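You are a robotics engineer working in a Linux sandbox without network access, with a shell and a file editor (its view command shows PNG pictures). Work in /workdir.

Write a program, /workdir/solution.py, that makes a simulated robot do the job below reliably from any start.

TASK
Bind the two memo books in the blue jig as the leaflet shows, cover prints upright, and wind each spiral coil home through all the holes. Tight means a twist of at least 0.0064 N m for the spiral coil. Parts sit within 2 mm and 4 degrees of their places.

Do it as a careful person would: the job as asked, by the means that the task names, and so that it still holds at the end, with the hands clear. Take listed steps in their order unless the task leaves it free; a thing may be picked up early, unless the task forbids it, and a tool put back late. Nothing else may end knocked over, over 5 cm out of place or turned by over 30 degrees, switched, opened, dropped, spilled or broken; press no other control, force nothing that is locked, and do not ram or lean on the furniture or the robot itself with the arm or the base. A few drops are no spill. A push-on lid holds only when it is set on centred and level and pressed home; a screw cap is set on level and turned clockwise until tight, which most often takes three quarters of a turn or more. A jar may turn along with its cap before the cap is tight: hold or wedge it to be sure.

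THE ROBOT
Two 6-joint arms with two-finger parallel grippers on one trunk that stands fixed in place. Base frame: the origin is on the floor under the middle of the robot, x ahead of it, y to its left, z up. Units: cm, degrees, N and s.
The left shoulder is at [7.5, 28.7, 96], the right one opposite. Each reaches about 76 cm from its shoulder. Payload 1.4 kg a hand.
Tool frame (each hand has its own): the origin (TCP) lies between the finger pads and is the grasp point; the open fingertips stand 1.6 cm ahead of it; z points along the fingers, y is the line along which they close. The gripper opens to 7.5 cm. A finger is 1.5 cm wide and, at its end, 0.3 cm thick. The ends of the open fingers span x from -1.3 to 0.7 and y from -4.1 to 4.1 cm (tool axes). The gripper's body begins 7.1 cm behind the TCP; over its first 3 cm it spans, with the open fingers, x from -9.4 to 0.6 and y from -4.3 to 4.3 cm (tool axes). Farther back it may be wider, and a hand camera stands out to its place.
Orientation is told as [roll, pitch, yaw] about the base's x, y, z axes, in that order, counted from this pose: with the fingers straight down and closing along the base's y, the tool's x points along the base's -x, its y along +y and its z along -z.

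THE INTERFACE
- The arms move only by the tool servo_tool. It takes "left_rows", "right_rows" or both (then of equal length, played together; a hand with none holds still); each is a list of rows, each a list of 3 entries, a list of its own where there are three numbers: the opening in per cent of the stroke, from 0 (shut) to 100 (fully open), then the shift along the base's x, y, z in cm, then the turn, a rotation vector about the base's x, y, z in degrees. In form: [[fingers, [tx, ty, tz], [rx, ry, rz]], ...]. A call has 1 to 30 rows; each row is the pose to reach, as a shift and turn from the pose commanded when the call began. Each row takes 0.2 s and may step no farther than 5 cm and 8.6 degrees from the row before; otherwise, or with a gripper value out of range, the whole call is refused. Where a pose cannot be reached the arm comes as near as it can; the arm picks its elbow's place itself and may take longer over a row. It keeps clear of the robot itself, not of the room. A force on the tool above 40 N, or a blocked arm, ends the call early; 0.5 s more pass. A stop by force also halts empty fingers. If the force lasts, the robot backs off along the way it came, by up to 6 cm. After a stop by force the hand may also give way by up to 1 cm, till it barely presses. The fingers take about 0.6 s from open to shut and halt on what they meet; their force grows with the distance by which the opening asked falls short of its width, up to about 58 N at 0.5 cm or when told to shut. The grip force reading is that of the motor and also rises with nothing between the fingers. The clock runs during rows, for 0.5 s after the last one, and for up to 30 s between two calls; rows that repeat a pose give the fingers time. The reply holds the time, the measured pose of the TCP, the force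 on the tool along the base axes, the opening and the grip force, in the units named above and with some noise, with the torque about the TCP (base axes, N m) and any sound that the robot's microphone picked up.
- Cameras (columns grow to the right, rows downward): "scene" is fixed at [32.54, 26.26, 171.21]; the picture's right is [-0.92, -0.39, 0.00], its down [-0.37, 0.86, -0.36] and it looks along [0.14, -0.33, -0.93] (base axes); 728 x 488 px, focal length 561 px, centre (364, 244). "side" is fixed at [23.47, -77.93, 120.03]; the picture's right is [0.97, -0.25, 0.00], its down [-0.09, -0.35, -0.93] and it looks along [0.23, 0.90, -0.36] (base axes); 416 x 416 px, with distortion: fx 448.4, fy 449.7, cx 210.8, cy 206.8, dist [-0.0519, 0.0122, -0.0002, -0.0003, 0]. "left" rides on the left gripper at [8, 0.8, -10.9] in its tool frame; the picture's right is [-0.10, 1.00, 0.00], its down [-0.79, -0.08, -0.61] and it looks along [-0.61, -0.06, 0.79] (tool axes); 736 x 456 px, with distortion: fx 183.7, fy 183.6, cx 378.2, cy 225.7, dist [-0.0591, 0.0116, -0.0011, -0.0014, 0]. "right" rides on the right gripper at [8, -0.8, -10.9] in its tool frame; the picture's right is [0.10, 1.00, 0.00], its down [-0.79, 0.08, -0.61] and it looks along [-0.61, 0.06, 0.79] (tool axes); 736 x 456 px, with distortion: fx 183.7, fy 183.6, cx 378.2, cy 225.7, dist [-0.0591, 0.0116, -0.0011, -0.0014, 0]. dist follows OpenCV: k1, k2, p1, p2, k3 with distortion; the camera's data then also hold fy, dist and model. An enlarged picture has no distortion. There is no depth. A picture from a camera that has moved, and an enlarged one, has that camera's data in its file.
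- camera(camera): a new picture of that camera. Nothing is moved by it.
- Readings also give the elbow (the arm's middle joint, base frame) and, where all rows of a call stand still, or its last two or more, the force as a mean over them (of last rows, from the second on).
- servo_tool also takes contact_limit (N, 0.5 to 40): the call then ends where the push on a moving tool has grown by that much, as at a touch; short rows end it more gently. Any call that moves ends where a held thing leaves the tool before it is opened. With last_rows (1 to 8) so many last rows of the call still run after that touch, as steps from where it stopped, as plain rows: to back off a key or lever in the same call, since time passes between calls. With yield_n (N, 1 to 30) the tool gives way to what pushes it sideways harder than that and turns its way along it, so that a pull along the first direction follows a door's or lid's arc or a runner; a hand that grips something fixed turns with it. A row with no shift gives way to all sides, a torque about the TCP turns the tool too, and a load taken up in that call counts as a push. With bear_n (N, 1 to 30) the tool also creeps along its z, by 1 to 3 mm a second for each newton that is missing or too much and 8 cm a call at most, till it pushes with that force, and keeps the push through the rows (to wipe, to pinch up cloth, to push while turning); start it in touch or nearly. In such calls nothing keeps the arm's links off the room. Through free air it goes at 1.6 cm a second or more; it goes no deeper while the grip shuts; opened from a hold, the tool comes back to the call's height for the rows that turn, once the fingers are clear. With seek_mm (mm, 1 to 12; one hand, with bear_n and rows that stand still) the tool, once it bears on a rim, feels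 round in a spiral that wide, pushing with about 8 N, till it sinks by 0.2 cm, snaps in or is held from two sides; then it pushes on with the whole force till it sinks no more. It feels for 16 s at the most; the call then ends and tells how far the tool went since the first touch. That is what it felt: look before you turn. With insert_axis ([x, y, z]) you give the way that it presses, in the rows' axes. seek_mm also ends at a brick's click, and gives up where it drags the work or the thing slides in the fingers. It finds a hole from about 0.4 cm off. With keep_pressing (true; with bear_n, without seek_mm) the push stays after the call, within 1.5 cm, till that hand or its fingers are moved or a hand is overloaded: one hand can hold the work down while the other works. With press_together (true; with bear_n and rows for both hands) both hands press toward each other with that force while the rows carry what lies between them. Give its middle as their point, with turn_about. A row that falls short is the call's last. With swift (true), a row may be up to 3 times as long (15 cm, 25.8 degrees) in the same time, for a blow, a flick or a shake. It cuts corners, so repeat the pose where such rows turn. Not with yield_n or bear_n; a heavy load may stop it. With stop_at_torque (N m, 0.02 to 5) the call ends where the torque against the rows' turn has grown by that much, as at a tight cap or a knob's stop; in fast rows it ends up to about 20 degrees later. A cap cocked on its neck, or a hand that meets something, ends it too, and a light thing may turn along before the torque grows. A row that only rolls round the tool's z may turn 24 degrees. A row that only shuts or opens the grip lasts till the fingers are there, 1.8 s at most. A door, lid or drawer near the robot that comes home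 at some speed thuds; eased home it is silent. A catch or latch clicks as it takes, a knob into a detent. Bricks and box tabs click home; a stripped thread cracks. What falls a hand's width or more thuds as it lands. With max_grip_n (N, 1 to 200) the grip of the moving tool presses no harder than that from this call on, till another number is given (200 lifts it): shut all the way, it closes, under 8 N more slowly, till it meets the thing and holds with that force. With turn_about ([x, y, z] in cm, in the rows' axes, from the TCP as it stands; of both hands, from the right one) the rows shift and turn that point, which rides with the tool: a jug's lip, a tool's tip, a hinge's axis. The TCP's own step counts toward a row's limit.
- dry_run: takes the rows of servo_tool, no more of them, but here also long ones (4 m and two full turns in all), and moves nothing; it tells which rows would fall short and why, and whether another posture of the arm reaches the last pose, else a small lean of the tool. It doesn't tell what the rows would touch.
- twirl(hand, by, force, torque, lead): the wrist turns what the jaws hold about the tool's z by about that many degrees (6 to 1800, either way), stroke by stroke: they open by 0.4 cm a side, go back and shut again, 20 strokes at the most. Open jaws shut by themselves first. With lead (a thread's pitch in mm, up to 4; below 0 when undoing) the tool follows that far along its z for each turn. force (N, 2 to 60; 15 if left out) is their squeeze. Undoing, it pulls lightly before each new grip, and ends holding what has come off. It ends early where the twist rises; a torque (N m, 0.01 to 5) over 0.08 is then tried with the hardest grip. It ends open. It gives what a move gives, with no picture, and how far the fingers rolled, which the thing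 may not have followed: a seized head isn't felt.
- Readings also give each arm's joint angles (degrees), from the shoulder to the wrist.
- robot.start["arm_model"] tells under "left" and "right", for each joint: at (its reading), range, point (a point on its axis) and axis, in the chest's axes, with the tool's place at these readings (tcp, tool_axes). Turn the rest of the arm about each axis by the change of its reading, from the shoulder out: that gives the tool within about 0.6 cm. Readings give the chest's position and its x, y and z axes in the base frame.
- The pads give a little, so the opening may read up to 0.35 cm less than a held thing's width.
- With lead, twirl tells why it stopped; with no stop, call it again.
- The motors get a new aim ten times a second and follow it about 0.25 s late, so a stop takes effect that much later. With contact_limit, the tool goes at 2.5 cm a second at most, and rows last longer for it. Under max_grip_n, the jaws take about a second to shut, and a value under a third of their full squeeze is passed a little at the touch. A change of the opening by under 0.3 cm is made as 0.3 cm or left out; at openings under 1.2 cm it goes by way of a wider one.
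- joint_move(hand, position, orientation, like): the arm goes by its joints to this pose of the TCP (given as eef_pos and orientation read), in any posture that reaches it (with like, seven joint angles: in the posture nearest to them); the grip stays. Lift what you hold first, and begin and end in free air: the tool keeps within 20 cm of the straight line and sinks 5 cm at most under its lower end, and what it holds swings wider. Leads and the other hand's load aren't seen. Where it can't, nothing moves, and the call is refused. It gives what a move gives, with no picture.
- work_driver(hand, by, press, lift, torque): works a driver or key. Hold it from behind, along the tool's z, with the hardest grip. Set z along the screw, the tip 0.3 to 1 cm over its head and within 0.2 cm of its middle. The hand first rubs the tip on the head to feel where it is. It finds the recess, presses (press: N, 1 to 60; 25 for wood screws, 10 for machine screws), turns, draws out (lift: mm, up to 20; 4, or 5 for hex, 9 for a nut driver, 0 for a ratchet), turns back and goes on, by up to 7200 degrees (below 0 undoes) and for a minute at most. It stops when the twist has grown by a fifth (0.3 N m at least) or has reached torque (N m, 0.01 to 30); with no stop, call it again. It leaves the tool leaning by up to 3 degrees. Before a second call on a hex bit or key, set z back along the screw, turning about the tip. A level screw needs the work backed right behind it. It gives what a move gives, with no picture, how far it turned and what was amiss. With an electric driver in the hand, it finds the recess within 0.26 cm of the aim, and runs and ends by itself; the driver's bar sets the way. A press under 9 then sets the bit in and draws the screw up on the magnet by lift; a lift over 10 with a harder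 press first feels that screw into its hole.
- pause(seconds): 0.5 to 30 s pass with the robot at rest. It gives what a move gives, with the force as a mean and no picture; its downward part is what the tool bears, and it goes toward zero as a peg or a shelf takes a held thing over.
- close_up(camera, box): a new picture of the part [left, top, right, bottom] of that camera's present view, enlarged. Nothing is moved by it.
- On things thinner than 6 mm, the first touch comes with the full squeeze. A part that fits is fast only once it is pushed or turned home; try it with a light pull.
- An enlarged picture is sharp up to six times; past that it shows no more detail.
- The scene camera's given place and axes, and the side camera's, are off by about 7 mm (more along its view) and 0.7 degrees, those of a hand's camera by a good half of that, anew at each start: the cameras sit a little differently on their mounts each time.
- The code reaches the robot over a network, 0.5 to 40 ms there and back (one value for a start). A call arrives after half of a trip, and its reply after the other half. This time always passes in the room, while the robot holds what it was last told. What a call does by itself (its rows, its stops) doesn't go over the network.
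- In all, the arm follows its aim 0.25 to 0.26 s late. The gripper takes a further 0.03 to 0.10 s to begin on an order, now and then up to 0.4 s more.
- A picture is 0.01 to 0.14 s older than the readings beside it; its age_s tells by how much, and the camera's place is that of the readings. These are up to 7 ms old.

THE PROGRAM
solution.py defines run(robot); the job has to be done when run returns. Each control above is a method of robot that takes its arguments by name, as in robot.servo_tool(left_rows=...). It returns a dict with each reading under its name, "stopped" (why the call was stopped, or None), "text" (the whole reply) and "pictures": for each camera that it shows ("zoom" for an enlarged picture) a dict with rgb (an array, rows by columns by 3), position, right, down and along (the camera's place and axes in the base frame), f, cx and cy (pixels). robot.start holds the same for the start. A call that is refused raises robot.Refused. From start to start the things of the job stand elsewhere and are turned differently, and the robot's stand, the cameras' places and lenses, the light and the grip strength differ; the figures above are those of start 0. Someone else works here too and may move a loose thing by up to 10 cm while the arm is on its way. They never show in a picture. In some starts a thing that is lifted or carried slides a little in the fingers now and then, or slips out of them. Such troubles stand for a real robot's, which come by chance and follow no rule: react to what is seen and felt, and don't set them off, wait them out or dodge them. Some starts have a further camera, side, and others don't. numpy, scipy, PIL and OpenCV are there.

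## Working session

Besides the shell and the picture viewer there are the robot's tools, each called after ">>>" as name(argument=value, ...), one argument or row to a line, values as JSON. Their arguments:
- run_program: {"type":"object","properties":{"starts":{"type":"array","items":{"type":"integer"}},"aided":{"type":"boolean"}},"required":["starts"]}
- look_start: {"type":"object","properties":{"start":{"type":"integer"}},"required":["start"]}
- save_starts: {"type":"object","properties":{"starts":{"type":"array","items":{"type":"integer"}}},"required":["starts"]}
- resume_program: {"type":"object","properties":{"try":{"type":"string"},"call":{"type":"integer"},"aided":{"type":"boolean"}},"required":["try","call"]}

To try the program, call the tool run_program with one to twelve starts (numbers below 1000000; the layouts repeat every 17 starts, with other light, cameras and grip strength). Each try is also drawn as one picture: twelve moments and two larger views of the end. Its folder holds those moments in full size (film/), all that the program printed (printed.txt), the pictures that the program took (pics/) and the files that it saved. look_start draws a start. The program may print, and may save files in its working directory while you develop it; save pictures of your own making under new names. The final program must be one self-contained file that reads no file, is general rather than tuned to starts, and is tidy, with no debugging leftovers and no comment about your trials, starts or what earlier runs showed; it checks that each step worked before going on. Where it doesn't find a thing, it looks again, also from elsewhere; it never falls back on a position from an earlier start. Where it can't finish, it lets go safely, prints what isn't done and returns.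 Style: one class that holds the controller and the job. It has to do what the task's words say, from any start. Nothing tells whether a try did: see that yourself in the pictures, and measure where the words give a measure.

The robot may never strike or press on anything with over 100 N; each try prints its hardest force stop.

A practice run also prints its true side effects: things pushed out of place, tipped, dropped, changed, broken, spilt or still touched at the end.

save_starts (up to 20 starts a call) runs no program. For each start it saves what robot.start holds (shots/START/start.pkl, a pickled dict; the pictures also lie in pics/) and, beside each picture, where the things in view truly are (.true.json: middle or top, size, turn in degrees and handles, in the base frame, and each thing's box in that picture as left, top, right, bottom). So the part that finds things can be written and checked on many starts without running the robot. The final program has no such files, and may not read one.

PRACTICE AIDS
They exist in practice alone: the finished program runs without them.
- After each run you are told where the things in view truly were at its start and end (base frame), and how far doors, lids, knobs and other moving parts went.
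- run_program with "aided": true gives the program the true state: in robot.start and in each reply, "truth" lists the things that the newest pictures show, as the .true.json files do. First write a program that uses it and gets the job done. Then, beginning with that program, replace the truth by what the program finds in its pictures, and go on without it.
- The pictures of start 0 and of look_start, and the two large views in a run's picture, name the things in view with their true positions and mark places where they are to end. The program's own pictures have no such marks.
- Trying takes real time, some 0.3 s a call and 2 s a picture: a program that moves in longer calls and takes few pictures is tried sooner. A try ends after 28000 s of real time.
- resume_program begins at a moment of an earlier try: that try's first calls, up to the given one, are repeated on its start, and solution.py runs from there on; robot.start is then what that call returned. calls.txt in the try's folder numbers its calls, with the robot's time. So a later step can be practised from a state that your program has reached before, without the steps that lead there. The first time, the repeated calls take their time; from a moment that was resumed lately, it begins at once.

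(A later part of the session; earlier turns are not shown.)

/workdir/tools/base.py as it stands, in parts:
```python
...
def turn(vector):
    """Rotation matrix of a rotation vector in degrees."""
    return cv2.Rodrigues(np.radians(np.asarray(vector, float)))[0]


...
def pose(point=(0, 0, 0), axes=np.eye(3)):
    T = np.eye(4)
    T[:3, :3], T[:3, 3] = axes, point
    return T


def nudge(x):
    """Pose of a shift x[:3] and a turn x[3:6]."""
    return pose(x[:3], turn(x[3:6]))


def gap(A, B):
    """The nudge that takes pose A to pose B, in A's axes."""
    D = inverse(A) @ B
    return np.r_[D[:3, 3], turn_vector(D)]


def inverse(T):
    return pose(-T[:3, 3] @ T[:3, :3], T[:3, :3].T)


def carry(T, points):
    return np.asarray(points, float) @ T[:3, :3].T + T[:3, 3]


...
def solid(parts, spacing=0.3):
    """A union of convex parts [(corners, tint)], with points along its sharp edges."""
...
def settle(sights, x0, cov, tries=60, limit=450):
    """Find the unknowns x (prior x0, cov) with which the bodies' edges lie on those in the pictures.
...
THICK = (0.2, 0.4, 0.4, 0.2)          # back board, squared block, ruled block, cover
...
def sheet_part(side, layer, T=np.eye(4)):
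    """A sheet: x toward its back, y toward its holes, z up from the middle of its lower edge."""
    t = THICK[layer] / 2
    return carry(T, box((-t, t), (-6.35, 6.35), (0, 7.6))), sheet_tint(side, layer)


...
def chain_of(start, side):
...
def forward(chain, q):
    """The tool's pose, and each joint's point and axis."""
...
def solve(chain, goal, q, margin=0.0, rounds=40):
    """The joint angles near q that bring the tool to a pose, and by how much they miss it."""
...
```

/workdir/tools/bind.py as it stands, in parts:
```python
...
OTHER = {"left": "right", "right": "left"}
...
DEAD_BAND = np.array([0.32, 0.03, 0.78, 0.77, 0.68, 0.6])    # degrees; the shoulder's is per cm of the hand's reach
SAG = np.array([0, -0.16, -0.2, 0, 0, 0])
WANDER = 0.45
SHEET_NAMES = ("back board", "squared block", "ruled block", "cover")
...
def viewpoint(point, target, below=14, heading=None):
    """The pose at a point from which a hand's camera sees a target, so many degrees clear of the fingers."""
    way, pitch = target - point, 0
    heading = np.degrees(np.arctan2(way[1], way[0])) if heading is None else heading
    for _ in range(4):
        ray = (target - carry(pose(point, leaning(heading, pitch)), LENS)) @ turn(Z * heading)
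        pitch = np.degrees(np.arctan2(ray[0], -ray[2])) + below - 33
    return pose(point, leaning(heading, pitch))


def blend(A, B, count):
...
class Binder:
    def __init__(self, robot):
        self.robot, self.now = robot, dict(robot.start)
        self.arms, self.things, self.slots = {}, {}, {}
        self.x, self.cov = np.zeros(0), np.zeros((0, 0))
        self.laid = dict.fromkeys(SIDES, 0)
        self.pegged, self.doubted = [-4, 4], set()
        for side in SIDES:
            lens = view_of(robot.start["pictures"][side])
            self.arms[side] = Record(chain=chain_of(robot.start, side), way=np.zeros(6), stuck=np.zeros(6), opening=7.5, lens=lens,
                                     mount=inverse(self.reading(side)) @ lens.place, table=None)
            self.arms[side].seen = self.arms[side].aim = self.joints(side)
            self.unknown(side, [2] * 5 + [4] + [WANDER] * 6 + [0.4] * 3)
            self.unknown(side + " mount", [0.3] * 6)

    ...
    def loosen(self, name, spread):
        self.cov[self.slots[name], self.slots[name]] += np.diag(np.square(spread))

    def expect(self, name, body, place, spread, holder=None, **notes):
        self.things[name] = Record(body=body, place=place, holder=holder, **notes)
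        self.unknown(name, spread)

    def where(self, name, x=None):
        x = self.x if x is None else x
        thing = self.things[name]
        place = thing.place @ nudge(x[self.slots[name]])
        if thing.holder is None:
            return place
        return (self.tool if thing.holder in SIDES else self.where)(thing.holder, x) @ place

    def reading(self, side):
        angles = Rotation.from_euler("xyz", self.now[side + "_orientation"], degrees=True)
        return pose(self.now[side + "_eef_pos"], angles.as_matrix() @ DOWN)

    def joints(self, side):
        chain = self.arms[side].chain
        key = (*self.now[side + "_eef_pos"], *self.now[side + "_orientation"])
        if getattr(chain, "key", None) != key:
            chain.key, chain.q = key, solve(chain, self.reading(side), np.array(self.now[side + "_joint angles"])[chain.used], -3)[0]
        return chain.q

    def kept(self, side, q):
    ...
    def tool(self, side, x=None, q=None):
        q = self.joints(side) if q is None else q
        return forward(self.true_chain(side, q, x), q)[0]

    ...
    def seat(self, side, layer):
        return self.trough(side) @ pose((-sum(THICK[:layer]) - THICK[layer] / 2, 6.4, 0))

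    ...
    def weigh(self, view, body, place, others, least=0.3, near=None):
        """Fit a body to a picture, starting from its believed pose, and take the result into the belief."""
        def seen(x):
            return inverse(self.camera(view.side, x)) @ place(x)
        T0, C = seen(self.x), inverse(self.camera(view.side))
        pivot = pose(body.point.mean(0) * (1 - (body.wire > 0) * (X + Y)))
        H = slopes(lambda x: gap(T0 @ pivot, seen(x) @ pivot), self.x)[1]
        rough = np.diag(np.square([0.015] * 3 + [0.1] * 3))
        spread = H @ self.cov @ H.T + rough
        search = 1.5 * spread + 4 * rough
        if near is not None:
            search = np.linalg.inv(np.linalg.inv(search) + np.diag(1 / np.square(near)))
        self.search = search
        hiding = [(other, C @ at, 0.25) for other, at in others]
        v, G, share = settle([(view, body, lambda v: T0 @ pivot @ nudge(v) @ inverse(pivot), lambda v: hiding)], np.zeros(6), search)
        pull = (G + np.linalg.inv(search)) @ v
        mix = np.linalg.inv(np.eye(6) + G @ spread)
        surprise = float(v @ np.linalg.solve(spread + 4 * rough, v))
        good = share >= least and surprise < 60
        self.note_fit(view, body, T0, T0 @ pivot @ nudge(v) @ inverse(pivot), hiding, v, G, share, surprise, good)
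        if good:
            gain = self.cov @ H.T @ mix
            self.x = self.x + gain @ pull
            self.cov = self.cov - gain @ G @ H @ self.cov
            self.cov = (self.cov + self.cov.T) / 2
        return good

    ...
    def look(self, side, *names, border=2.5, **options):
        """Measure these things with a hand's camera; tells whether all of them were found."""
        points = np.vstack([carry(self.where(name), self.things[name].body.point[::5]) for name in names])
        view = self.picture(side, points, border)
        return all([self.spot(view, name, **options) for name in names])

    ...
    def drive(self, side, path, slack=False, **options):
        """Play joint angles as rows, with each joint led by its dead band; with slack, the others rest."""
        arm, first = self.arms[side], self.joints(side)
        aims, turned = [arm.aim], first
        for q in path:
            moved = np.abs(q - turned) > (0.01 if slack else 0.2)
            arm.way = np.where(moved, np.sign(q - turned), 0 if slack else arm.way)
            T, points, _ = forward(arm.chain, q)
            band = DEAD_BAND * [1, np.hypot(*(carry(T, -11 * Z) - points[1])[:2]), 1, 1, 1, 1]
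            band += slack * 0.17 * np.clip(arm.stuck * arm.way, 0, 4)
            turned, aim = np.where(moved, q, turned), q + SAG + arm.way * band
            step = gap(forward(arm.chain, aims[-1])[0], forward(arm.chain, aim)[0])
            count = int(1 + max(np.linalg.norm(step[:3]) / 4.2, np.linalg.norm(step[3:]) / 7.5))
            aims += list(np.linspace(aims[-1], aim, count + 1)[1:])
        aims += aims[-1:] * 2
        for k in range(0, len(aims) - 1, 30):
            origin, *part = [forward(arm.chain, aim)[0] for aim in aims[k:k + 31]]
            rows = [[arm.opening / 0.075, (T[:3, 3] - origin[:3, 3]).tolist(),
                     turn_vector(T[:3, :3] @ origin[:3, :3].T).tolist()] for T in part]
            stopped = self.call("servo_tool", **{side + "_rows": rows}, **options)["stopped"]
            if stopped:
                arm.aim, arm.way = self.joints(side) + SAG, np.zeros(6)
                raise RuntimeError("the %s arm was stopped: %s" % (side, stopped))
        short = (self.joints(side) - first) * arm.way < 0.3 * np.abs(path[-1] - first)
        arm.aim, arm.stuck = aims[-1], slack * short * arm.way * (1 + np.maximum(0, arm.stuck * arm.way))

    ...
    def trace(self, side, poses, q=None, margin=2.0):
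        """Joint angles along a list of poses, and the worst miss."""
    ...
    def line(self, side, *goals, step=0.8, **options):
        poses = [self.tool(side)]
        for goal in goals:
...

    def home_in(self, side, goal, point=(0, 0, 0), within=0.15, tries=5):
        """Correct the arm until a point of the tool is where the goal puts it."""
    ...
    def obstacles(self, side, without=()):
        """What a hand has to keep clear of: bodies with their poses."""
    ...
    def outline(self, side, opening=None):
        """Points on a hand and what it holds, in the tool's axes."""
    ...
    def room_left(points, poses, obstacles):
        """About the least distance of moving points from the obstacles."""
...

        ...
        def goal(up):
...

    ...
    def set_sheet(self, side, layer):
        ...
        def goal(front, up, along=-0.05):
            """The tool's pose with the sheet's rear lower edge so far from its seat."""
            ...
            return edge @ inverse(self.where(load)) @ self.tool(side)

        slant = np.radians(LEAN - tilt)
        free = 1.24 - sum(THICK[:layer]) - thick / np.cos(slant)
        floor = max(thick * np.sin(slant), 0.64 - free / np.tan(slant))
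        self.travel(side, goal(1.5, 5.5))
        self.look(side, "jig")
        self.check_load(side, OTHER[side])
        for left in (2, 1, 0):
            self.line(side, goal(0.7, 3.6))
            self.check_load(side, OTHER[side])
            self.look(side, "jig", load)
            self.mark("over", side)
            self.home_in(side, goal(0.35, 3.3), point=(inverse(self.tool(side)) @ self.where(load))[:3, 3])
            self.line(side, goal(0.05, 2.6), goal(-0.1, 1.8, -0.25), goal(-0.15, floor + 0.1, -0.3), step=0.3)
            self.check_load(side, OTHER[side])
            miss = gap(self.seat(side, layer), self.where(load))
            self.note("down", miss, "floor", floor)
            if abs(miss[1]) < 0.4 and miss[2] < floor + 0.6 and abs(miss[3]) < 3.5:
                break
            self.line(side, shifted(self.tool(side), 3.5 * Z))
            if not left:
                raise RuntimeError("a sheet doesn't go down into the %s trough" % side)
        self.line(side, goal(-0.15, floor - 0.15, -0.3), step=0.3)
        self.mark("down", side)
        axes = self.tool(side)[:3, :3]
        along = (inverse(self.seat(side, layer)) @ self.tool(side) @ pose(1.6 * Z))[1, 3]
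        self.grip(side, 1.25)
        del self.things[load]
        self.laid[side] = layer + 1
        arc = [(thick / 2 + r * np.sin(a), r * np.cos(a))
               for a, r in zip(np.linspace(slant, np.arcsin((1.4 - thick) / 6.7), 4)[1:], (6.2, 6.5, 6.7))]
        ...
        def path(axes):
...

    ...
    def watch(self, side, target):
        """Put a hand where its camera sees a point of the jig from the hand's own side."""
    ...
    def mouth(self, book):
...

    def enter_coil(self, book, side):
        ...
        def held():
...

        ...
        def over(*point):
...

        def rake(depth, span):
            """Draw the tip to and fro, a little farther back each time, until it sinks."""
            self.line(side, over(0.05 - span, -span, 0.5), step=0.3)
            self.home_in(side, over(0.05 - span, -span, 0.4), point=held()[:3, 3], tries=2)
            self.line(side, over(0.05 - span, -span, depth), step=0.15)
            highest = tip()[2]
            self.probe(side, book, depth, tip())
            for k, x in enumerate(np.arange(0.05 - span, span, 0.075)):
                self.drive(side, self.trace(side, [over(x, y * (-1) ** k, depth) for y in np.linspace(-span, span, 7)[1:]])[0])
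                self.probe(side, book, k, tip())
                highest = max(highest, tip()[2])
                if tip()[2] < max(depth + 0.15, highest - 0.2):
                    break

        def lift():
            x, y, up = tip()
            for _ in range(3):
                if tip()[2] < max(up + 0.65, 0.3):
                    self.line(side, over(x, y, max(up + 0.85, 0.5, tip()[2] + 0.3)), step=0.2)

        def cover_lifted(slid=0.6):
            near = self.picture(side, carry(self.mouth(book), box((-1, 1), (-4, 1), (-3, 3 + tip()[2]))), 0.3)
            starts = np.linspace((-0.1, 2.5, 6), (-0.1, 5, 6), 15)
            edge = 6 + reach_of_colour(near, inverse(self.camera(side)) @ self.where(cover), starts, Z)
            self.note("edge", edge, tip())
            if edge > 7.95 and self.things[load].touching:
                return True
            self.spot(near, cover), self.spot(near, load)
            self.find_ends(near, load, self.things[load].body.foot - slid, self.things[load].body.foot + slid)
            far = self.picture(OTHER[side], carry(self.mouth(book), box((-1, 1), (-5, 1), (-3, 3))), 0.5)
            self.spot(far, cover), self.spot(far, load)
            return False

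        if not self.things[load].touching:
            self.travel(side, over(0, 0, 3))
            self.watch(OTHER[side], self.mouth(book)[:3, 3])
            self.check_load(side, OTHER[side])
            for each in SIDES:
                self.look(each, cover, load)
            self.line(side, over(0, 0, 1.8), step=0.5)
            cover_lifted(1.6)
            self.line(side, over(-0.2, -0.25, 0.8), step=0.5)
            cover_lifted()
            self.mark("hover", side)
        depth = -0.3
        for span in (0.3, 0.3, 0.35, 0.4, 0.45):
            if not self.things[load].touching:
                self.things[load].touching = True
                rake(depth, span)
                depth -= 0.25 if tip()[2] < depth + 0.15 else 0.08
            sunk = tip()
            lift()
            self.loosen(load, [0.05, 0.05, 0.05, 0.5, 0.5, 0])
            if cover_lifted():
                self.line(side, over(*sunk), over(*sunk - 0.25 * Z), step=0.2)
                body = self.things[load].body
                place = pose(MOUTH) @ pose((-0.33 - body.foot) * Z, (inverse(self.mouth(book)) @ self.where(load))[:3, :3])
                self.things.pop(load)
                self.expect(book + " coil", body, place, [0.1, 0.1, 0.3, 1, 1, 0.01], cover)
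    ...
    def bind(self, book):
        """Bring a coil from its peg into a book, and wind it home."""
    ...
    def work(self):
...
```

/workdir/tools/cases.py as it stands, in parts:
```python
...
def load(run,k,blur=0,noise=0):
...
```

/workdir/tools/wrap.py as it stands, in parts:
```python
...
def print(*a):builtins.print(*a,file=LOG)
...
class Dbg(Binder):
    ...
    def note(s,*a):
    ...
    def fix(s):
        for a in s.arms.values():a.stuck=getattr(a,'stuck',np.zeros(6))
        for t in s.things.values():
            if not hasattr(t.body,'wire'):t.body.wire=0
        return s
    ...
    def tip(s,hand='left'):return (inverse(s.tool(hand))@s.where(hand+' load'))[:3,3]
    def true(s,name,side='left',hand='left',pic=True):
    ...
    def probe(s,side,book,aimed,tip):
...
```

```bash
cd /workdir/tools; cp bind.py bind_v6.py; python3 - <<'E'
import re
s=open('bind.py').read()
def rep(a,b,n=1):
    global s
    assert s.count(a)==n,(a,s.count(a))
    s=s.replace(a,b)
rep('''SAG = np.array([0, -0.16, -0.2, 0, 0, 0])
''','''PLAY = np.array([0.185, 0.06, 0, 0.06, 0.07, 0.07])          # how far a link may trail its motor
SAG = np.array([0, -0.16, -0.2, 0, 0, 0])
''')
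rep('''            self.arms[side] = Record(chain=chain_of(robot.start, side), way=np.zeros(6), stuck=np.zeros(6), opening=7.5, lens=lens,
                                     mount=inverse(self.reading(side)) @ lens.place, table=None)
            self.arms[side].seen = self.arms[side].aim = self.joints(side)
''','''            arm = self.arms[side] = Record(chain=chain_of(robot.start, side), way=np.zeros(6), stuck=np.zeros(6), read=None,
                                           opening=7.5, lens=lens, mount=inverse(self.reading(side)) @ lens.place, table=None)
            arm.links = arm.seen = arm.aim = self.motors(side)
''')
rep('''    def joints(self, side):
        chain = self.arms[side].chain
        key = (*self.now[side + "_eef_pos"], *self.now[side + "_orientation"])
        if getattr(chain, "key", None) != key:
            chain.key, chain.q = key, solve(chain, self.reading(side), np.array(self.now[side + "_joint angles"])[chain.used], -3)[0]
        return chain.q
''','''    def motors(self, side):
        """The motors' angles, refined from the tool's pose, which reads finer than they do."""
        arm, read = self.arms[side], (*self.now[side + "_eef_pos"], *self.now[side + "_orientation"])
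        if arm.read != read:
            rough = np.array(self.now[side + "_joint angles"])[arm.chain.used]
            arm.read, arm.motors = read, solve(arm.chain, self.reading(side), rough, -3)[0]
        return arm.motors

    def joints(self, side):
        arm, motors = self.arms[side], self.motors(side)
        arm.links = np.clip(arm.links, motors - PLAY, motors + PLAY)
        return arm.links
''')
rep('''            arm.way = np.where(moved, np.sign(q - turned), 0 if slack else arm.way)
            T, points, _ = forward(arm.chain, q)
            band = DEAD_BAND * [1, np.hypot(*(carry(T, -11 * Z) - points[1])[:2]), 1, 1, 1, 1]
''','''            way = np.where(moved, np.sign(q - turned), 0 if slack else arm.way)
            arm.way, arm.links = way, np.where(way != arm.way, turned, arm.links)
            T, points, _ = forward(arm.chain, q)
            band = PLAY + DEAD_BAND * [1, np.hypot(*(carry(T, -11 * Z) - points[1])[:2]), 1, 1, 1, 1]
''')
rep('''                arm.aim, arm.way = self.joints(side) + SAG, np.zeros(6)''','''                arm.aim, arm.way = self.motors(side) + SAG, np.zeros(6)''')
# weigh: wider second search
rep('''        self.search = search
        hiding = [(other, C @ at, 0.25) for other, at in others]
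        v, G, share = settle([(view, body, lambda v: T0 @ pivot @ nudge(v) @ inverse(pivot), lambda v: hiding)], np.zeros(6), search)
        pull = (G + np.linalg.inv(search)) @ v
''','''        self.search = search
        hiding = [(other, C @ at, 0.25) for other, at in others]
        sight = view, body, lambda v: T0 @ pivot @ nudge(v) @ inverse(pivot), lambda v: hiding
        v, G, share = settle([sight], np.zeros(6), search)
        if share < 0.6 and near is None and not body.wire:
            wide = search + np.diag(np.square([0.4] * 3 + [1] * 3))
            other = settle([sight], np.zeros(6), wide)
            self.note("wider", share, other[2], other[0])
            if other[2] > max(share + 0.15, 0.55):
                self.loosen(view.side, [0] * 6 + [0.5] * 6 + [0] * 3)
                (v, G, share), search, spread = other, wide, H @ self.cov @ H.T + rough
        pull = (G + np.linalg.inv(search)) @ v
''')
# rake
a=s.index('        def rake(depth, span):');b=s.index('        def lift():')
s=s[:a]+'''        def rake(depth):
            """Draw the tip to and fro along the edge, a little farther back each time, until it sinks."""
            self.line(side, over(-0.35, -0.3, 0.5), step=0.3)
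            self.home_in(side, over(-0.35, -0.3, 0.4), point=held()[:3, 3], tries=2)
            self.line(side, over(-0.35, -0.3, depth), step=0.15)
            ends, highest = {-1: -0.55, 1: 0.55}, -np.inf
            self.probe(side, book, depth, tip())
            for k, x in enumerate(np.arange(-0.35, 0.45, 0.06)):
                way = (-1) ** k
                self.drive(side, self.trace(side, [over(x, y, depth) for y in np.linspace(ends[-way], ends[way], 11)[1:]])[0])
                self.probe(side, book, ends[way], tip())
                ends[way] = way * np.clip(way * ends[way] + 0.7 * (0.28 - way * tip()[1]), 0.3, 1.1)
                if way < 0:
                    if tip()[2] < max(depth + 0.1, highest - 0.13):
                        break
                    highest = max(highest, tip()[2])

'''+s[b:]
rep('''                if tip()[2] < max(up + 0.65, 0.3):
                    self.line(side, over(x, y, max(up + 0.85, 0.5, tip()[2] + 0.3)), step=0.2)''','''                if tip()[2] < max(up + 0.75, 0.4):
                    self.line(side, over(x, y, max(up + 0.9, 0.55, tip()[2] + 0.3)), step=0.2)''')
rep('''            if edge > 7.95 and self.things[load].touching:''','''            if edge - 7.6 > max(0.3, tip()[2] - 0.2) and self.things[load].touching:''')
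rep('''            self.watch(OTHER[side], self.mouth(book)[:3, 3])
''','''            self.watch(OTHER[side], self.mouth(book)[:3, 3])
            self.look(OTHER[side], "jig", cover)
''')
rep('''        for span in (0.3, 0.3, 0.35, 0.4, 0.45):
            if not self.things[load].touching:
                self.things[load].touching = True
                rake(depth, span)
                depth -= 0.25 if tip()[2] < depth + 0.15 else 0.08
''','''        for _ in range(4):
            if not self.things[load].touching:
                self.things[load].touching = True
                rake(depth)
                depth -= 0.2 if tip()[2] < depth + 0.1 else 0.04
''')
# set_sheet
rep('''        for left in (2, 1, 0):
            self.line(side, goal(0.7, 3.6))''','''        along = -0.55
        for left in (2, 1, 0):
            self.line(side, goal(0.7, 3.6))''')
rep('''            self.line(side, goal(0.05, 2.6), goal(-0.1, 1.8, -0.25), goal(-0.15, floor + 0.1, -0.3), step=0.3)''',
'''            self.line(side, goal(0.05, 2.6), goal(0, 2.3, along), goal(-0.15, floor + 0.1, along), step=0.3)''')
rep('''            if abs(miss[1]) < 0.4 and miss[2] < floor + 0.6 and abs(miss[3]) < 3.5:
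                break
''','''            if abs(miss[1]) < 0.7 and miss[2] < floor + 0.6 and abs(miss[3]) < 3.5:
                break
            along -= 0.25 * np.sign(miss[3])
''')
rep('''        self.line(side, goal(-0.15, floor - 0.15, -0.3), step=0.3)''','''        self.line(side, goal(-0.15, floor - 0.15, along), step=0.3)''')
open('bind.py','w').write(s)
w=open('wrap.py').read()
w=w.replace("""        for a in s.arms.values():a.stuck=getattr(a,'stuck',np.zeros(6))
""","""        for n,a in s.arms.items():
            a.stuck=getattr(a,'stuck',np.zeros(6))
            if not hasattr(a,'links'):a.read=None;a.links=s.motors(n)
        s.doubted=getattr(s,'doubted',set())
""")
open('wrap.py','w').write(w)
E
ls /workdir/shots; ls /workdir/shots/8 /workdir/shots/8/pics; python3 -c "
import json,glob
for t in json.load(open(glob.glob('/workdir/shots/8/pics/*scene.true.json')[0])):print(t)" | cut -c1-250
```

```text
0
1
10
11
12
13
14
15
16
2
3
4
5
6
7
8
9
/workdir/shots/8:
pics
start.pkl

/workdir/shots/8/pics:
000_left.json
000_left.png
000_left.true.json
000_right.json
000_right.png
000_right.true.json
000_scene.json
000_scene.png
000_scene.true.json
000_side.json
000_side.png
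000_side.true.json
time_s
things
```

```bash
cd /workdir; python3 - <<'E'
import json,glob
for s in range(17):
    T={}
    for f in sorted(glob.glob(f'/workdir/shots/{s}/pics/*.true.json')):
        for t in json.load(open(f))['things']:T[(t['name'],tuple(t['centre']))]=t
    if s==8:
        for t in T.values():print(t)
    print(s,[(t['name'][:8],t['centre'][:2],t.get('yaw')) for t in T.values() if any(w in t['name'] for w in('rack','jig','peg','leaflet'))])
E
```

```text
0 [('peg boar', [46.8, -3.8], -77.0), ('sheet ra', [48.0, 19.9], -74.0), ('sheet ra', [44.6, -25.0], -98.0)]
1 [('peg boar', [34.8, 8.7], -113.0), ('sheet ra', [34.8, -16.6], -93.0), ('sheet ra', [37.5, 25.6], -96.0), ('leaflet', [66.7, -4.8], -87.0)]
2 [('sheet ra', [30.1, 32.7], -87.0), ('sheet ra', [30.4, -9.2], -71.0), ('peg boar', [26.6, 12.7], -83.0), ('leaflet', [67.2, 5.8], -89.0)]
3 [('sheet ra', [38.5, 24.8], -103.0), ('peg boar', [34.1, 6.7], -119.0), ('sheet ra', [41.0, -11.3], -63.0), ('leaflet', [70.2, 13.4], -89.0)]
4 [('peg boar', [44.0, 7.0], -98.0), ('sheet ra', [44.3, 31.7], -87.0), ('sheet ra', [50.8, -11.0], -80.0)]
5 [('sheet ra', [33.8, -17.1], -82.0), ('sheet ra', [33.7, 18.2], -77.0), ('peg boar', [41.4, 0.0], -84.0), ('leaflet', [66.7, 9.0], -90.0)]
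6 [('sheet ra', [51.9, 30.3], -63.0), ('peg boar', [43.8, 3.5], -56.0), ('sheet ra', [43.3, -16.5], -100.0)]
7 [('sheet ra', [34.5, 32.9], -101.0), ('sheet ra', [32.0, -11.7], -126.0), ('peg boar', [34.6, 11.7], -100.0), ('leaflet', [67.1, 14.2], -92.0)]
{'name': 'back board', 'centre': [58.6, 36.7, 78.4], 'size': [12.7, 0.2, 7.6], 'yaw': -86.0, 'tilt': 0, 'foot_top_z': [74.6, 82.2], 'box': [204, 190, 226, 230]}
{'name': 'squared block', 'centre': [55.0, 36.4, 78.4], 'size': [12.7, 0.4, 7.6], 'yaw': -86.0, 'tilt': 0, 'foot_top_z': [74.6, 82.2], 'box': [192, 192, 214, 233]}
{'name': 'ruled block', 'centre': [51.4, 36.2, 78.4], 'size': [12.7, 0.4, 7.6], 'yaw': -86.0, 'tilt': 0, 'foot_top_z': [74.6, 82.2], 'box': [181, 194, 202, 235]}
{'name': 'front cover', 'centre': [47.8, 35.9, 78.4], 'size': [12.7, 0.2, 7.6], 'yaw': -86.0, 'tilt': 0, 'foot_top_z': [74.6, 82.2], 'box': [170, 198, 189, 238]}
{'name': 'back board', 'centre': [48.5, -6.2, 78.4], 'size': [12.7, 0.2, 7.6], 'yaw': -89.0, 'tilt': 0, 'foot_top_z': [74.6, 82.2], 'box': [241, 264, 279, 335]}
{'name': 'squared block', 'centre': [44.9, -6.3, 78.4], 'size': [12.7, 0.4, 7.6], 'yaw': -89.0, 'tilt': 0, 'foot_top_z': [74.6, 82.2], 'box': [224, 267, 262, 341]}
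{'name': 'ruled block', 'centre': [41.3, -6.3, 78.4], 'size': [12.7, 0.4, 7.6], 'yaw': -89.0, 'tilt': 0, 'foot_top_z': [74.6, 82.2], 'box': [207, 271, 242, 346]}
{'name': 'front cover', 'centre': [37.7, -6.4, 78.4], 'size': [12.7, 0.2, 7.6], 'yaw': -89.0, 'tilt': 0, 'foot_top_z': [74.6, 82.2], 'box': [189, 275, 220, 352]}
{'name': 'spiral coil', 'centre': [47.9, 16.4, 80.1], 'size': [1.8, 1.8, 9.8], 'yaw': -87.0, 'tilt': 0, 'foot_top_z': [75.2, 85.0], 'box': [203, 219, 211, 260]}
{'name': 'spiral coil', 'centre': [48.3, 8.4, 80.1], 'size': [1.8, 1.8, 9.8], 'yaw': -87.0, 'tilt': 0, 'foot_top_z': [75.2, 85.0], 'box': [219, 233, 228, 274]}
{'name': 'sheet rack', 'centre': [43.1, -6.3, 75.3], 'size': [10.0, 13.8, 2.6], 'yaw': -89.0, 'tilt': 0, 'foot_top_z': [74.0, 76.6], 'box': [185, 306, 280, 353]}
{'name': 'peg board', 'centre': [48.1, 12.4, 76.1], 'size': [14.0, 5.0, 4.2], 'yaw': -87.0, 'tilt': 0, 'foot_top_z': [74.0, 78.2], 'box': [192, 246, 240, 288]}
{'name': 'sheet rack', 'centre': [53.2, 36.3, 75.3], 'size': [10.0, 13.8, 2.6], 'yaw': -86.0, 'tilt': 0, 'foot_top_z': [74.0, 76.6], 'box': [167, 216, 227, 239]}
{'name': 'parts bin', 'centre': [17.0, 64.0, 109.3], 'size': [15.0, 23.5, 12.5], 'yaw': 0.0, 'tilt': 0, 'foot_top_z': [103.1, 115.6], 'handles': [[17.0, 52.5, 109.5]], 'box': [38, 70, 71, 123]}
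8 [('sheet ra', [43.1, -6.3], -89.0), ('peg boar', [48.1, 12.4], -87.0), ('sheet ra', [53.2, 36.3], -86.0)]
9 [('sheet ra', [38.6, -19.4], -86.0), ('peg boar', [41.6, 13.4], -81.0), ('sheet ra', [38.2, 29.7], -88.0)]
10 [('sheet ra', [37.3, 28.9], -106.0), ('peg boar', [39.6, 11.5], -62.0), ('sheet ra', [37.8, -5.7], -87.0), ('leaflet', [70.1, 8.8], -90.0)]
11 [('sheet ra', [41.7, 28.1], -74.0), ('peg boar', [35.7, -1.3], -127.0), ('sheet ra', [39.2, -17.7], -99.0)]
12 [('peg boar', [37.6, -7.7], -67.0), ('sheet ra', [34.4, -25.1], -100.0), ('sheet ra', [34.1, 27.2], -96.0), ('leaflet', [64.6, 7.6], -97.0)]
13 [('sheet ra', [43.1, 38.7], -104.0), ('peg boar', [38.4, 18.1], -105.0), ('sheet ra', [38.8, -0.4], -88.0)]
14 [('sheet ra', [39.7, -12.2], -93.0), ('sheet ra', [40.1, 24.3], -101.0), ('peg boar', [43.4, 3.1], -99.0), ('leaflet', [68.9, 13.0], -99.0)]
15 [('peg boar', [41.2, 5.0], -96.0), ('sheet ra', [44.4, -18.3], -81.0), ('sheet ra', [50.4, 21.9], -65.0)]
16 [('peg boar', [33.1, 15.5], -56.0), ('sheet ra', [38.8, 32.9], -60.0), ('sheet ra', [35.2, -13.4], -112.0), ('leaflet', [70.0, 7.1], -90.0)]
```

```bash
cd /workdir/tools; cat > fake.py <<'E'
import sys,pickle,json,glob,time
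sys.path.insert(0,'/workdir/tools')
import bind
from bind import *
np.set_printoptions(precision=2,suppress=True,linewidth=220)
JIGS=[(62,-.5),(52,4.5),(47,9.5),(52,9.5),(62,9.5),(52,-.5),(57,4.5),(47,9.5),(57,9.5),(57,4.5),(52,9.5),(52,4.5),(47,-.5),(52,14.5),(52,4.5),(62,-.5),(52,9.5)]
def layout(s):
    T={}
    for f in sorted(glob.glob(f'/workdir/shots/{s}/pics/*.true.json')):
        for t in json.load(open(f))['things']:T[(t['name'],tuple(t['centre']))]=t
    r=sorted([t for t in T.values() if t['name']=='sheet rack'],key=lambda t:-t['centre'][1]);b=[t for t in T.values() if t['name']=='peg board'][0]
    f=lambda t:(*t['centre'][:2],t['yaw']+90)
    return {'jig':(*JIGS[s],0),'left rack':f(r[0]),'right rack':f(r[1]),'peg board':f(b)}
def random_layout(k):
    r=np.random.default_rng(k);J=np.array(JIGS[r.integers(17)]);J=np.array([J[0],JIGS[r.integers(17)][1]])
    while 1:
        L={'jig':(*J,0),'left rack':(J[0]-r.uniform(4,19),J[1]+r.uniform(15,28),r.uniform(-37,37)),'right rack':(J[0]-r.uniform(4,19),J[1]-r.uniform(15,28),r.uniform(-37,37)),'peg board':(J[0]-r.uniform(8,21),J[1]+r.uniform(-8,9),r.uniform(-37,37))}
        half={'jig':(4,16),'left rack':(6.9,6.4),'right rack':(6.9,6.4),'peg board':(2.5,7)}
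        R={n:((v[0],v[1]),(2*half[n][0]+1.,2*half[n][1]+1.),v[2]) for n,v in L.items()};N=list(R)
        if not any(cv2.rotatedRectangleIntersection(R[a],R[b])[0] for i,a in enumerate(N) for b in N[:i]):return L
class Robot:
    class Refused(Exception):pass
    def __init__(s,k):s.start=pickle.load(open(f'/workdir/shots/{k%17}/start.pkl','rb'))
class Fake(Binder):
    verbose=False
    def __init__(s,k,L=None):
        s.q={};s.L=L or (layout(k) if k<17 else random_layout(k));s.log=[];s.phase='';s.worst={};s.caught=False
        super().__init__(Robot(k))
    def motors(s,side):
        if side not in s.q:s.q[side]=super().motors(side)
        return s.q[side]
    def joints(s,side):return s.motors(side)
    def flag(s,what,v):
        import inspect
        where='/'.join(f.function for f in inspect.stack()[2:7] if f.function not in('persist','work','line','<module>','main','drive'))
        key=(s.phase,where,what);s.worst[key]=max(s.worst.get(key,0),v)
    def drive(s,side,path,slack=False,**o):
        P=[s.tool(side,q=q) for q in path];pts=s.outline(side)
        skip=[side+' rack','jig','left sheet','right sheet','left coil','right coil','coil'] if s.inline else []
        if s.inline and s.phase.startswith('bind'):skip=skip[1:]+['coils','peg board']
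        r=s.room_left(pts,P,s.obstacles(side,skip))
        if r<.7 and s.inline:s.flag('tight by',.7-r)
        step=np.abs(np.diff([s.q[side]]+list(path),axis=0)).max()
        if step>12:s.flag('jump',step)
        s.q[side]=np.array(path[-1])
    inline=False
    def line(s,side,*g,**o):
        s.inline=True;super().line(side,*g,**o);s.inline=False
        m=np.linalg.norm(gap(s.tool(side),g[-1])*[1,1,1,.26,.26,.26])
        if m>.15:s.flag('miss',m)
    def grip(s,side,opening,force=200):
        s.arms[side].opening=opening
        if opening==0 and force==20:opening=1.72
        elif opening==0 and force==3:opening=1.72
        elif opening==0:opening=THICK[min(3,s.laid[side])]-.05
        s.now[side+'_opening']=opening;return opening
    def picture(s,side,*a,**k):return Record(side=side)
    def weigh(s,*a,**k):return True
    def check_load(s,*a,**k):pass
    def sheet_error(s,side,book):
        name,layer=book+' sheet',s.laid[book]-1
        s.expect(name,solid([sheet_part(book,layer)],1),inverse(s.where('jig'))@s.seat(book,layer),[0]*6,'jig');return 0,0,1e-3
    def discover(s,view,name,parts,xs,ys,yaws):
        x,y,a=s.L[name]
        if not(xs[0]<x<xs[1] and ys[0]<y<ys[1]):s.flag('outside search '+name,1)
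        s.expect(name,solid(parts),pose((x,y,74),turn(Z*a)),[0]*6);return True
    def find_ends(s,view,name,low,high):
        if name.endswith('load'):return s.things[name].body.foot
        s.dn=getattr(s,'dn',0)+1;return high-1-(7.1 if s.dn%4!=1 else 6)
    def probe(s,*a):pass
    probe2=probe
    def mark(s,what,side):
        if what=='step':s.phase=side
    def note(s,*a):
        t=' '.join(str(np.round(v,2) if isinstance(v,(float,np.floating)) else v) for v in a)
        if s.verbose and a[0]!='travel':print('   ',t)
        if a[0]=='TROUBLE':s.log.append(s.phase+': '+t)
        if a[0]=='plan' and a[3]>3 or a[0] in('plan coil','plan wind','watch','touch') and a[1]>2.5:s.log.append(t)
        if a[0]=='travel' and a[3]<.5:s.flag('travel tight',.5-a[3])
bind.reach_of_colour=lambda *a:4
def main(k):
    f=Fake(k);f.verbose=len(sys.argv)==2 and '-' not in sys.argv[1];t=time.process_time()
    import io,contextlib
    o=io.StringIO()
    with contextlib.redirect_stdout(sys.stdout if f.verbose else o):f.work()
    out=f"{k} {[tuple(np.round(v).astype(int).tolist()) for v in f.L.values()]} {o.getvalue()[:70].strip()} {time.process_time()-t:.0f}s"
    for l in dict.fromkeys(f.log):out+='\n     '+l[:150]
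    for k,v in f.worst.items():out+=f"\n     {k[0][-28:]} {k[1]} {k[2]} {v:.2f}"
    return out
if __name__=='__main__':
    ks=[k for a in sys.argv[1:] for k in(range(int(a.split('-')[0]),int(a.split('-')[1])+1) if '-' in a else [int(a)])]
    from multiprocessing import Pool
    if len(ks)==1:print(main(ks[0]))
    else:
        with Pool(2) as p:
            for o in p.imap(main,ks):print(o,flush=True)
E
export OMP_NUM_THREADS=1 OPENBLAS_NUM_THREADS=1; time python3 fake.py 5 | cut -c1-160
```

```text
    plan left 0 0.02 (-14, (28, 1, np.float64(3.6286096890961215)))
    width 0.15 held [ 0. -0. -0.  0.  0.  0.]
    down [  0.16  -0.55   0.15   0.   -29.    -0.  ] floor 0.1
    error left 0 [0. 0. 0.]
    plan right 0 0.02 (-14, (28, 1, np.float64(3.5100915791355787)))
    width 0.15 held [ 0.  0. -0. -0.  0. -0.]
    down [  0.16  -0.55   0.15  -0.   -29.     0.  ] floor 0.1
    error right 0 [0. 0. 0.]
    plan left 1 0.02 (-14, (28, 1, np.float64(3.3739478975625596)))
    width 0.35 held [ 0. -0. -0.  0.  0.  0.]
    down [  0.17  -0.55   0.2    0.   -29.    -0.  ] floor 0.19
    error left 1 [0. 0. 0.]
    plan right 1 0.01 (-14, (28, 1, np.float64(3.3718216986463165)))
    width 0.35 held [ 0.  0. -0. -0.  0. -0.]
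    down [  0.17  -0.55   0.2   -0.   -29.     0.  ] floor 0.19
    error right 1 [0. 0. 0.]
    plan left 2 0.01 (-14, (28, 1, np.float64(3.0343988421844736)))
    width 0.35 held [ 0. -0. -0.  0.  0.  0.]
    down [  0.17  -0.55   0.31   0.   -29.    -0.  ] floor 0.31
    error left 2 [0. 0. 0.]
    plan right 2 0.01 (-14, (28, 1, np.float64(3.187461857993968)))
    width 0.35 held [ 0.  0. -0. -0.  0. -0.]
    down [  0.17  -0.55   0.31  -0.   -29.     0.  ] floor 0.31
    error right 2 [0. 0. 0.]
    plan left 3 0.01 (-14, (28, 1, np.float64(2.9682262621028315)))
    width 0.15 held [ 0. -0. -0.  0.  0.  0.]
    down [  0.16  -0.55   0.67   0.   -29.    -0.  ] floor 0.62
    error left 3 [0. 0. 0.]
    plan right 3 0.01 (-14, (28, 1, np.float64(3.049191977504707)))
    width 0.15 held [ 0.  0. -0. -0.  0. -0.]
    down [  0.16  -0.55   0.67  -0.   -29.     0.  ] floor 0.62
    error right 3 [0. 0. 0.]
    plan coil 0.01 ['left', 40, 3.2] 0 0
    width 1.72 foot 0.2
    watch 0.01 [72, 12, 8]
    edge 10 [ 0.  -0.   1.8]
    edge 10 [-0.2  -0.25  0.8 ]
    edge 10 [-0.29 -0.55  0.6 ]
    plan wind 0.01 left [60, 34]
    twist width 1.72
    twist width 1.72
    plan coil 0.01 ['right', 40, 3.2] 0 0
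    width 1.72 foot 0.2
    watch 0.01 [72, 12, 8]
    edge 10 [0.  0.  1.8]
    edge 10 [-0.2  -0.25  0.8 ]
    edge 10 [-0.29 -0.55  0.6 ]
    plan wind 0.91 right [60, 34]
    twist width 1.72
    twist width 1.72
Both books are bound.
5 [(52, 0, 0), (34, 18, 13), (34, -17, 8), (41, 0, 6)]  13s
real	0m13.539s
user	0m13.182s
sys	0m0.138s
```

```bash
cd /workdir/tools; export OMP_NUM_THREADS=1 OPENBLAS_NUM_THREADS=1; time python3 fake.py 0-16 | cut -c1-160
```

```text
0 [(62, 0, 0), (48, 20, 16), (45, -25, -8), (47, -4, 13)] Both books are bound. 22s
     binding the left book twist/wind_coil/bind jump 28.11
     binding the left book twist/wind_coil/bind tight by 5.20
     binding the left book twist/wind_coil/bind miss 40.30
     binding the left book wind_coil/bind tight by 5.20
     binding the left book wind_coil/bind miss 38.72
     binding the left book travel/stand_by/bind travel tight 5.00
1 [(52, 4, 0), (38, 26, -6), (35, -17, -3), (35, 9, -23)] Both books are bound. 14s
2 [(47, 10, 0), (30, 33, 3), (30, -9, 19), (27, 13, 7)] Stopped: a pose is out of the left arm's reach. Not done: finding the 3s
     finding the jig and the parts: TROUBLE a pose is out of the left arm's reach
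     inding the jig and the parts travel/stand_by/survey travel tight 0.41
3 [(52, 10, 0), (38, 25, -13), (41, -11, 27), (34, 7, -29)] Both books are bound. 16s
4 [(62, 10, 0), (44, 32, 3), (51, -11, 10), (44, 7, -8)] Stopped: a pose is out of the right arm's reach. Not done: laying the 30s
     plan right 0 13.4 (-22, (28, -2, np.float64(2.7345732342775086)))
     laying the back board of the right book: TROUBLE a pose is out of the right arm's reach
5 [(52, 0, 0), (34, 18, 13), (34, -17, 8), (41, 0, 6)] Both books are bound. 13s
6 [(57, 4, 0), (52, 30, 27), (43, -16, -10), (44, 4, 34)] Both books are bound. 15s
7 [(47, 10, 0), (34, 33, -11), (32, -12, -36), (35, 12, -10)] Stopped: a pose is out of the left arm's reach. Not done: finding the 4s
     finding the jig and the parts: TROUBLE a pose is out of the left arm's reach
8 [(57, 10, 0), (53, 36, 4), (43, -6, 1), (48, 12, 3)] Stopped: a pose is out of the left arm's reach. Not done: laying the b 17s
     plan left 0 40.85 (-10, (20, -2, np.float64(2.2037445836415754)))
     laying the back board of the left book: TROUBLE a pose is out of the left arm's reach
9 [(57, 4, 0), (38, 30, 2), (39, -19, 4), (42, 13, 9)] Both books are bound. 16s
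10 [(52, 10, 0), (37, 29, -16), (38, -6, 3), (40, 12, 28)] Both books are bound. 14s
11 [(52, 4, 0), (42, 28, 16), (39, -18, -9), (36, -1, -37)] Both books are bound. 16s
12 [(47, 0, 0), (34, 27, -6), (34, -25, -10), (38, -8, 23)] Stopped: a pose is out of the left arm's reach. Not done: finding the 3s
     finding the jig and the parts: TROUBLE a pose is out of the left arm's reach
13 [(52, 14, 0), (43, 39, -14), (39, 0, 2), (38, 18, -15)] Stopped: a pose is out of the left arm's reach. Not done: laying the c 29s
     plan left 2 6.59 (-14, (20, -3, np.float64(2.8954016246594154)))
     plan left 3 14.47 (-14, (20, -3, np.float64(2.608102867152164)))
     laying the cover of the left book: TROUBLE a pose is out of the left arm's reach
     ruled block of the left book fetch_sheet/lay miss 0.52
14 [(52, 4, 0), (40, 24, -11), (40, -12, -3), (43, 3, -9)] Both books are bound. 14s
15 [(62, 0, 0), (50, 22, 25), (44, -18, 9), (41, 5, -6)] Both books are bound. 23s
     binding the left book twist/wind_coil/bind jump 20.85
     binding the left book twist/wind_coil/bind tight by 5.20
     binding the left book twist/wind_coil/bind miss 40.28
     binding the left book wind_coil/bind tight by 5.20
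     binding the left book wind_coil/bind miss 38.70
     binding the left book travel/stand_by/bind travel tight 5.00
16 [(52, 10, 0), (39, 33, 30), (35, -13, -22), (33, 16, 34)] Both books are bound. 15s
real	2m15.198s
user	4m24.700s
sys	0m0.369s
```

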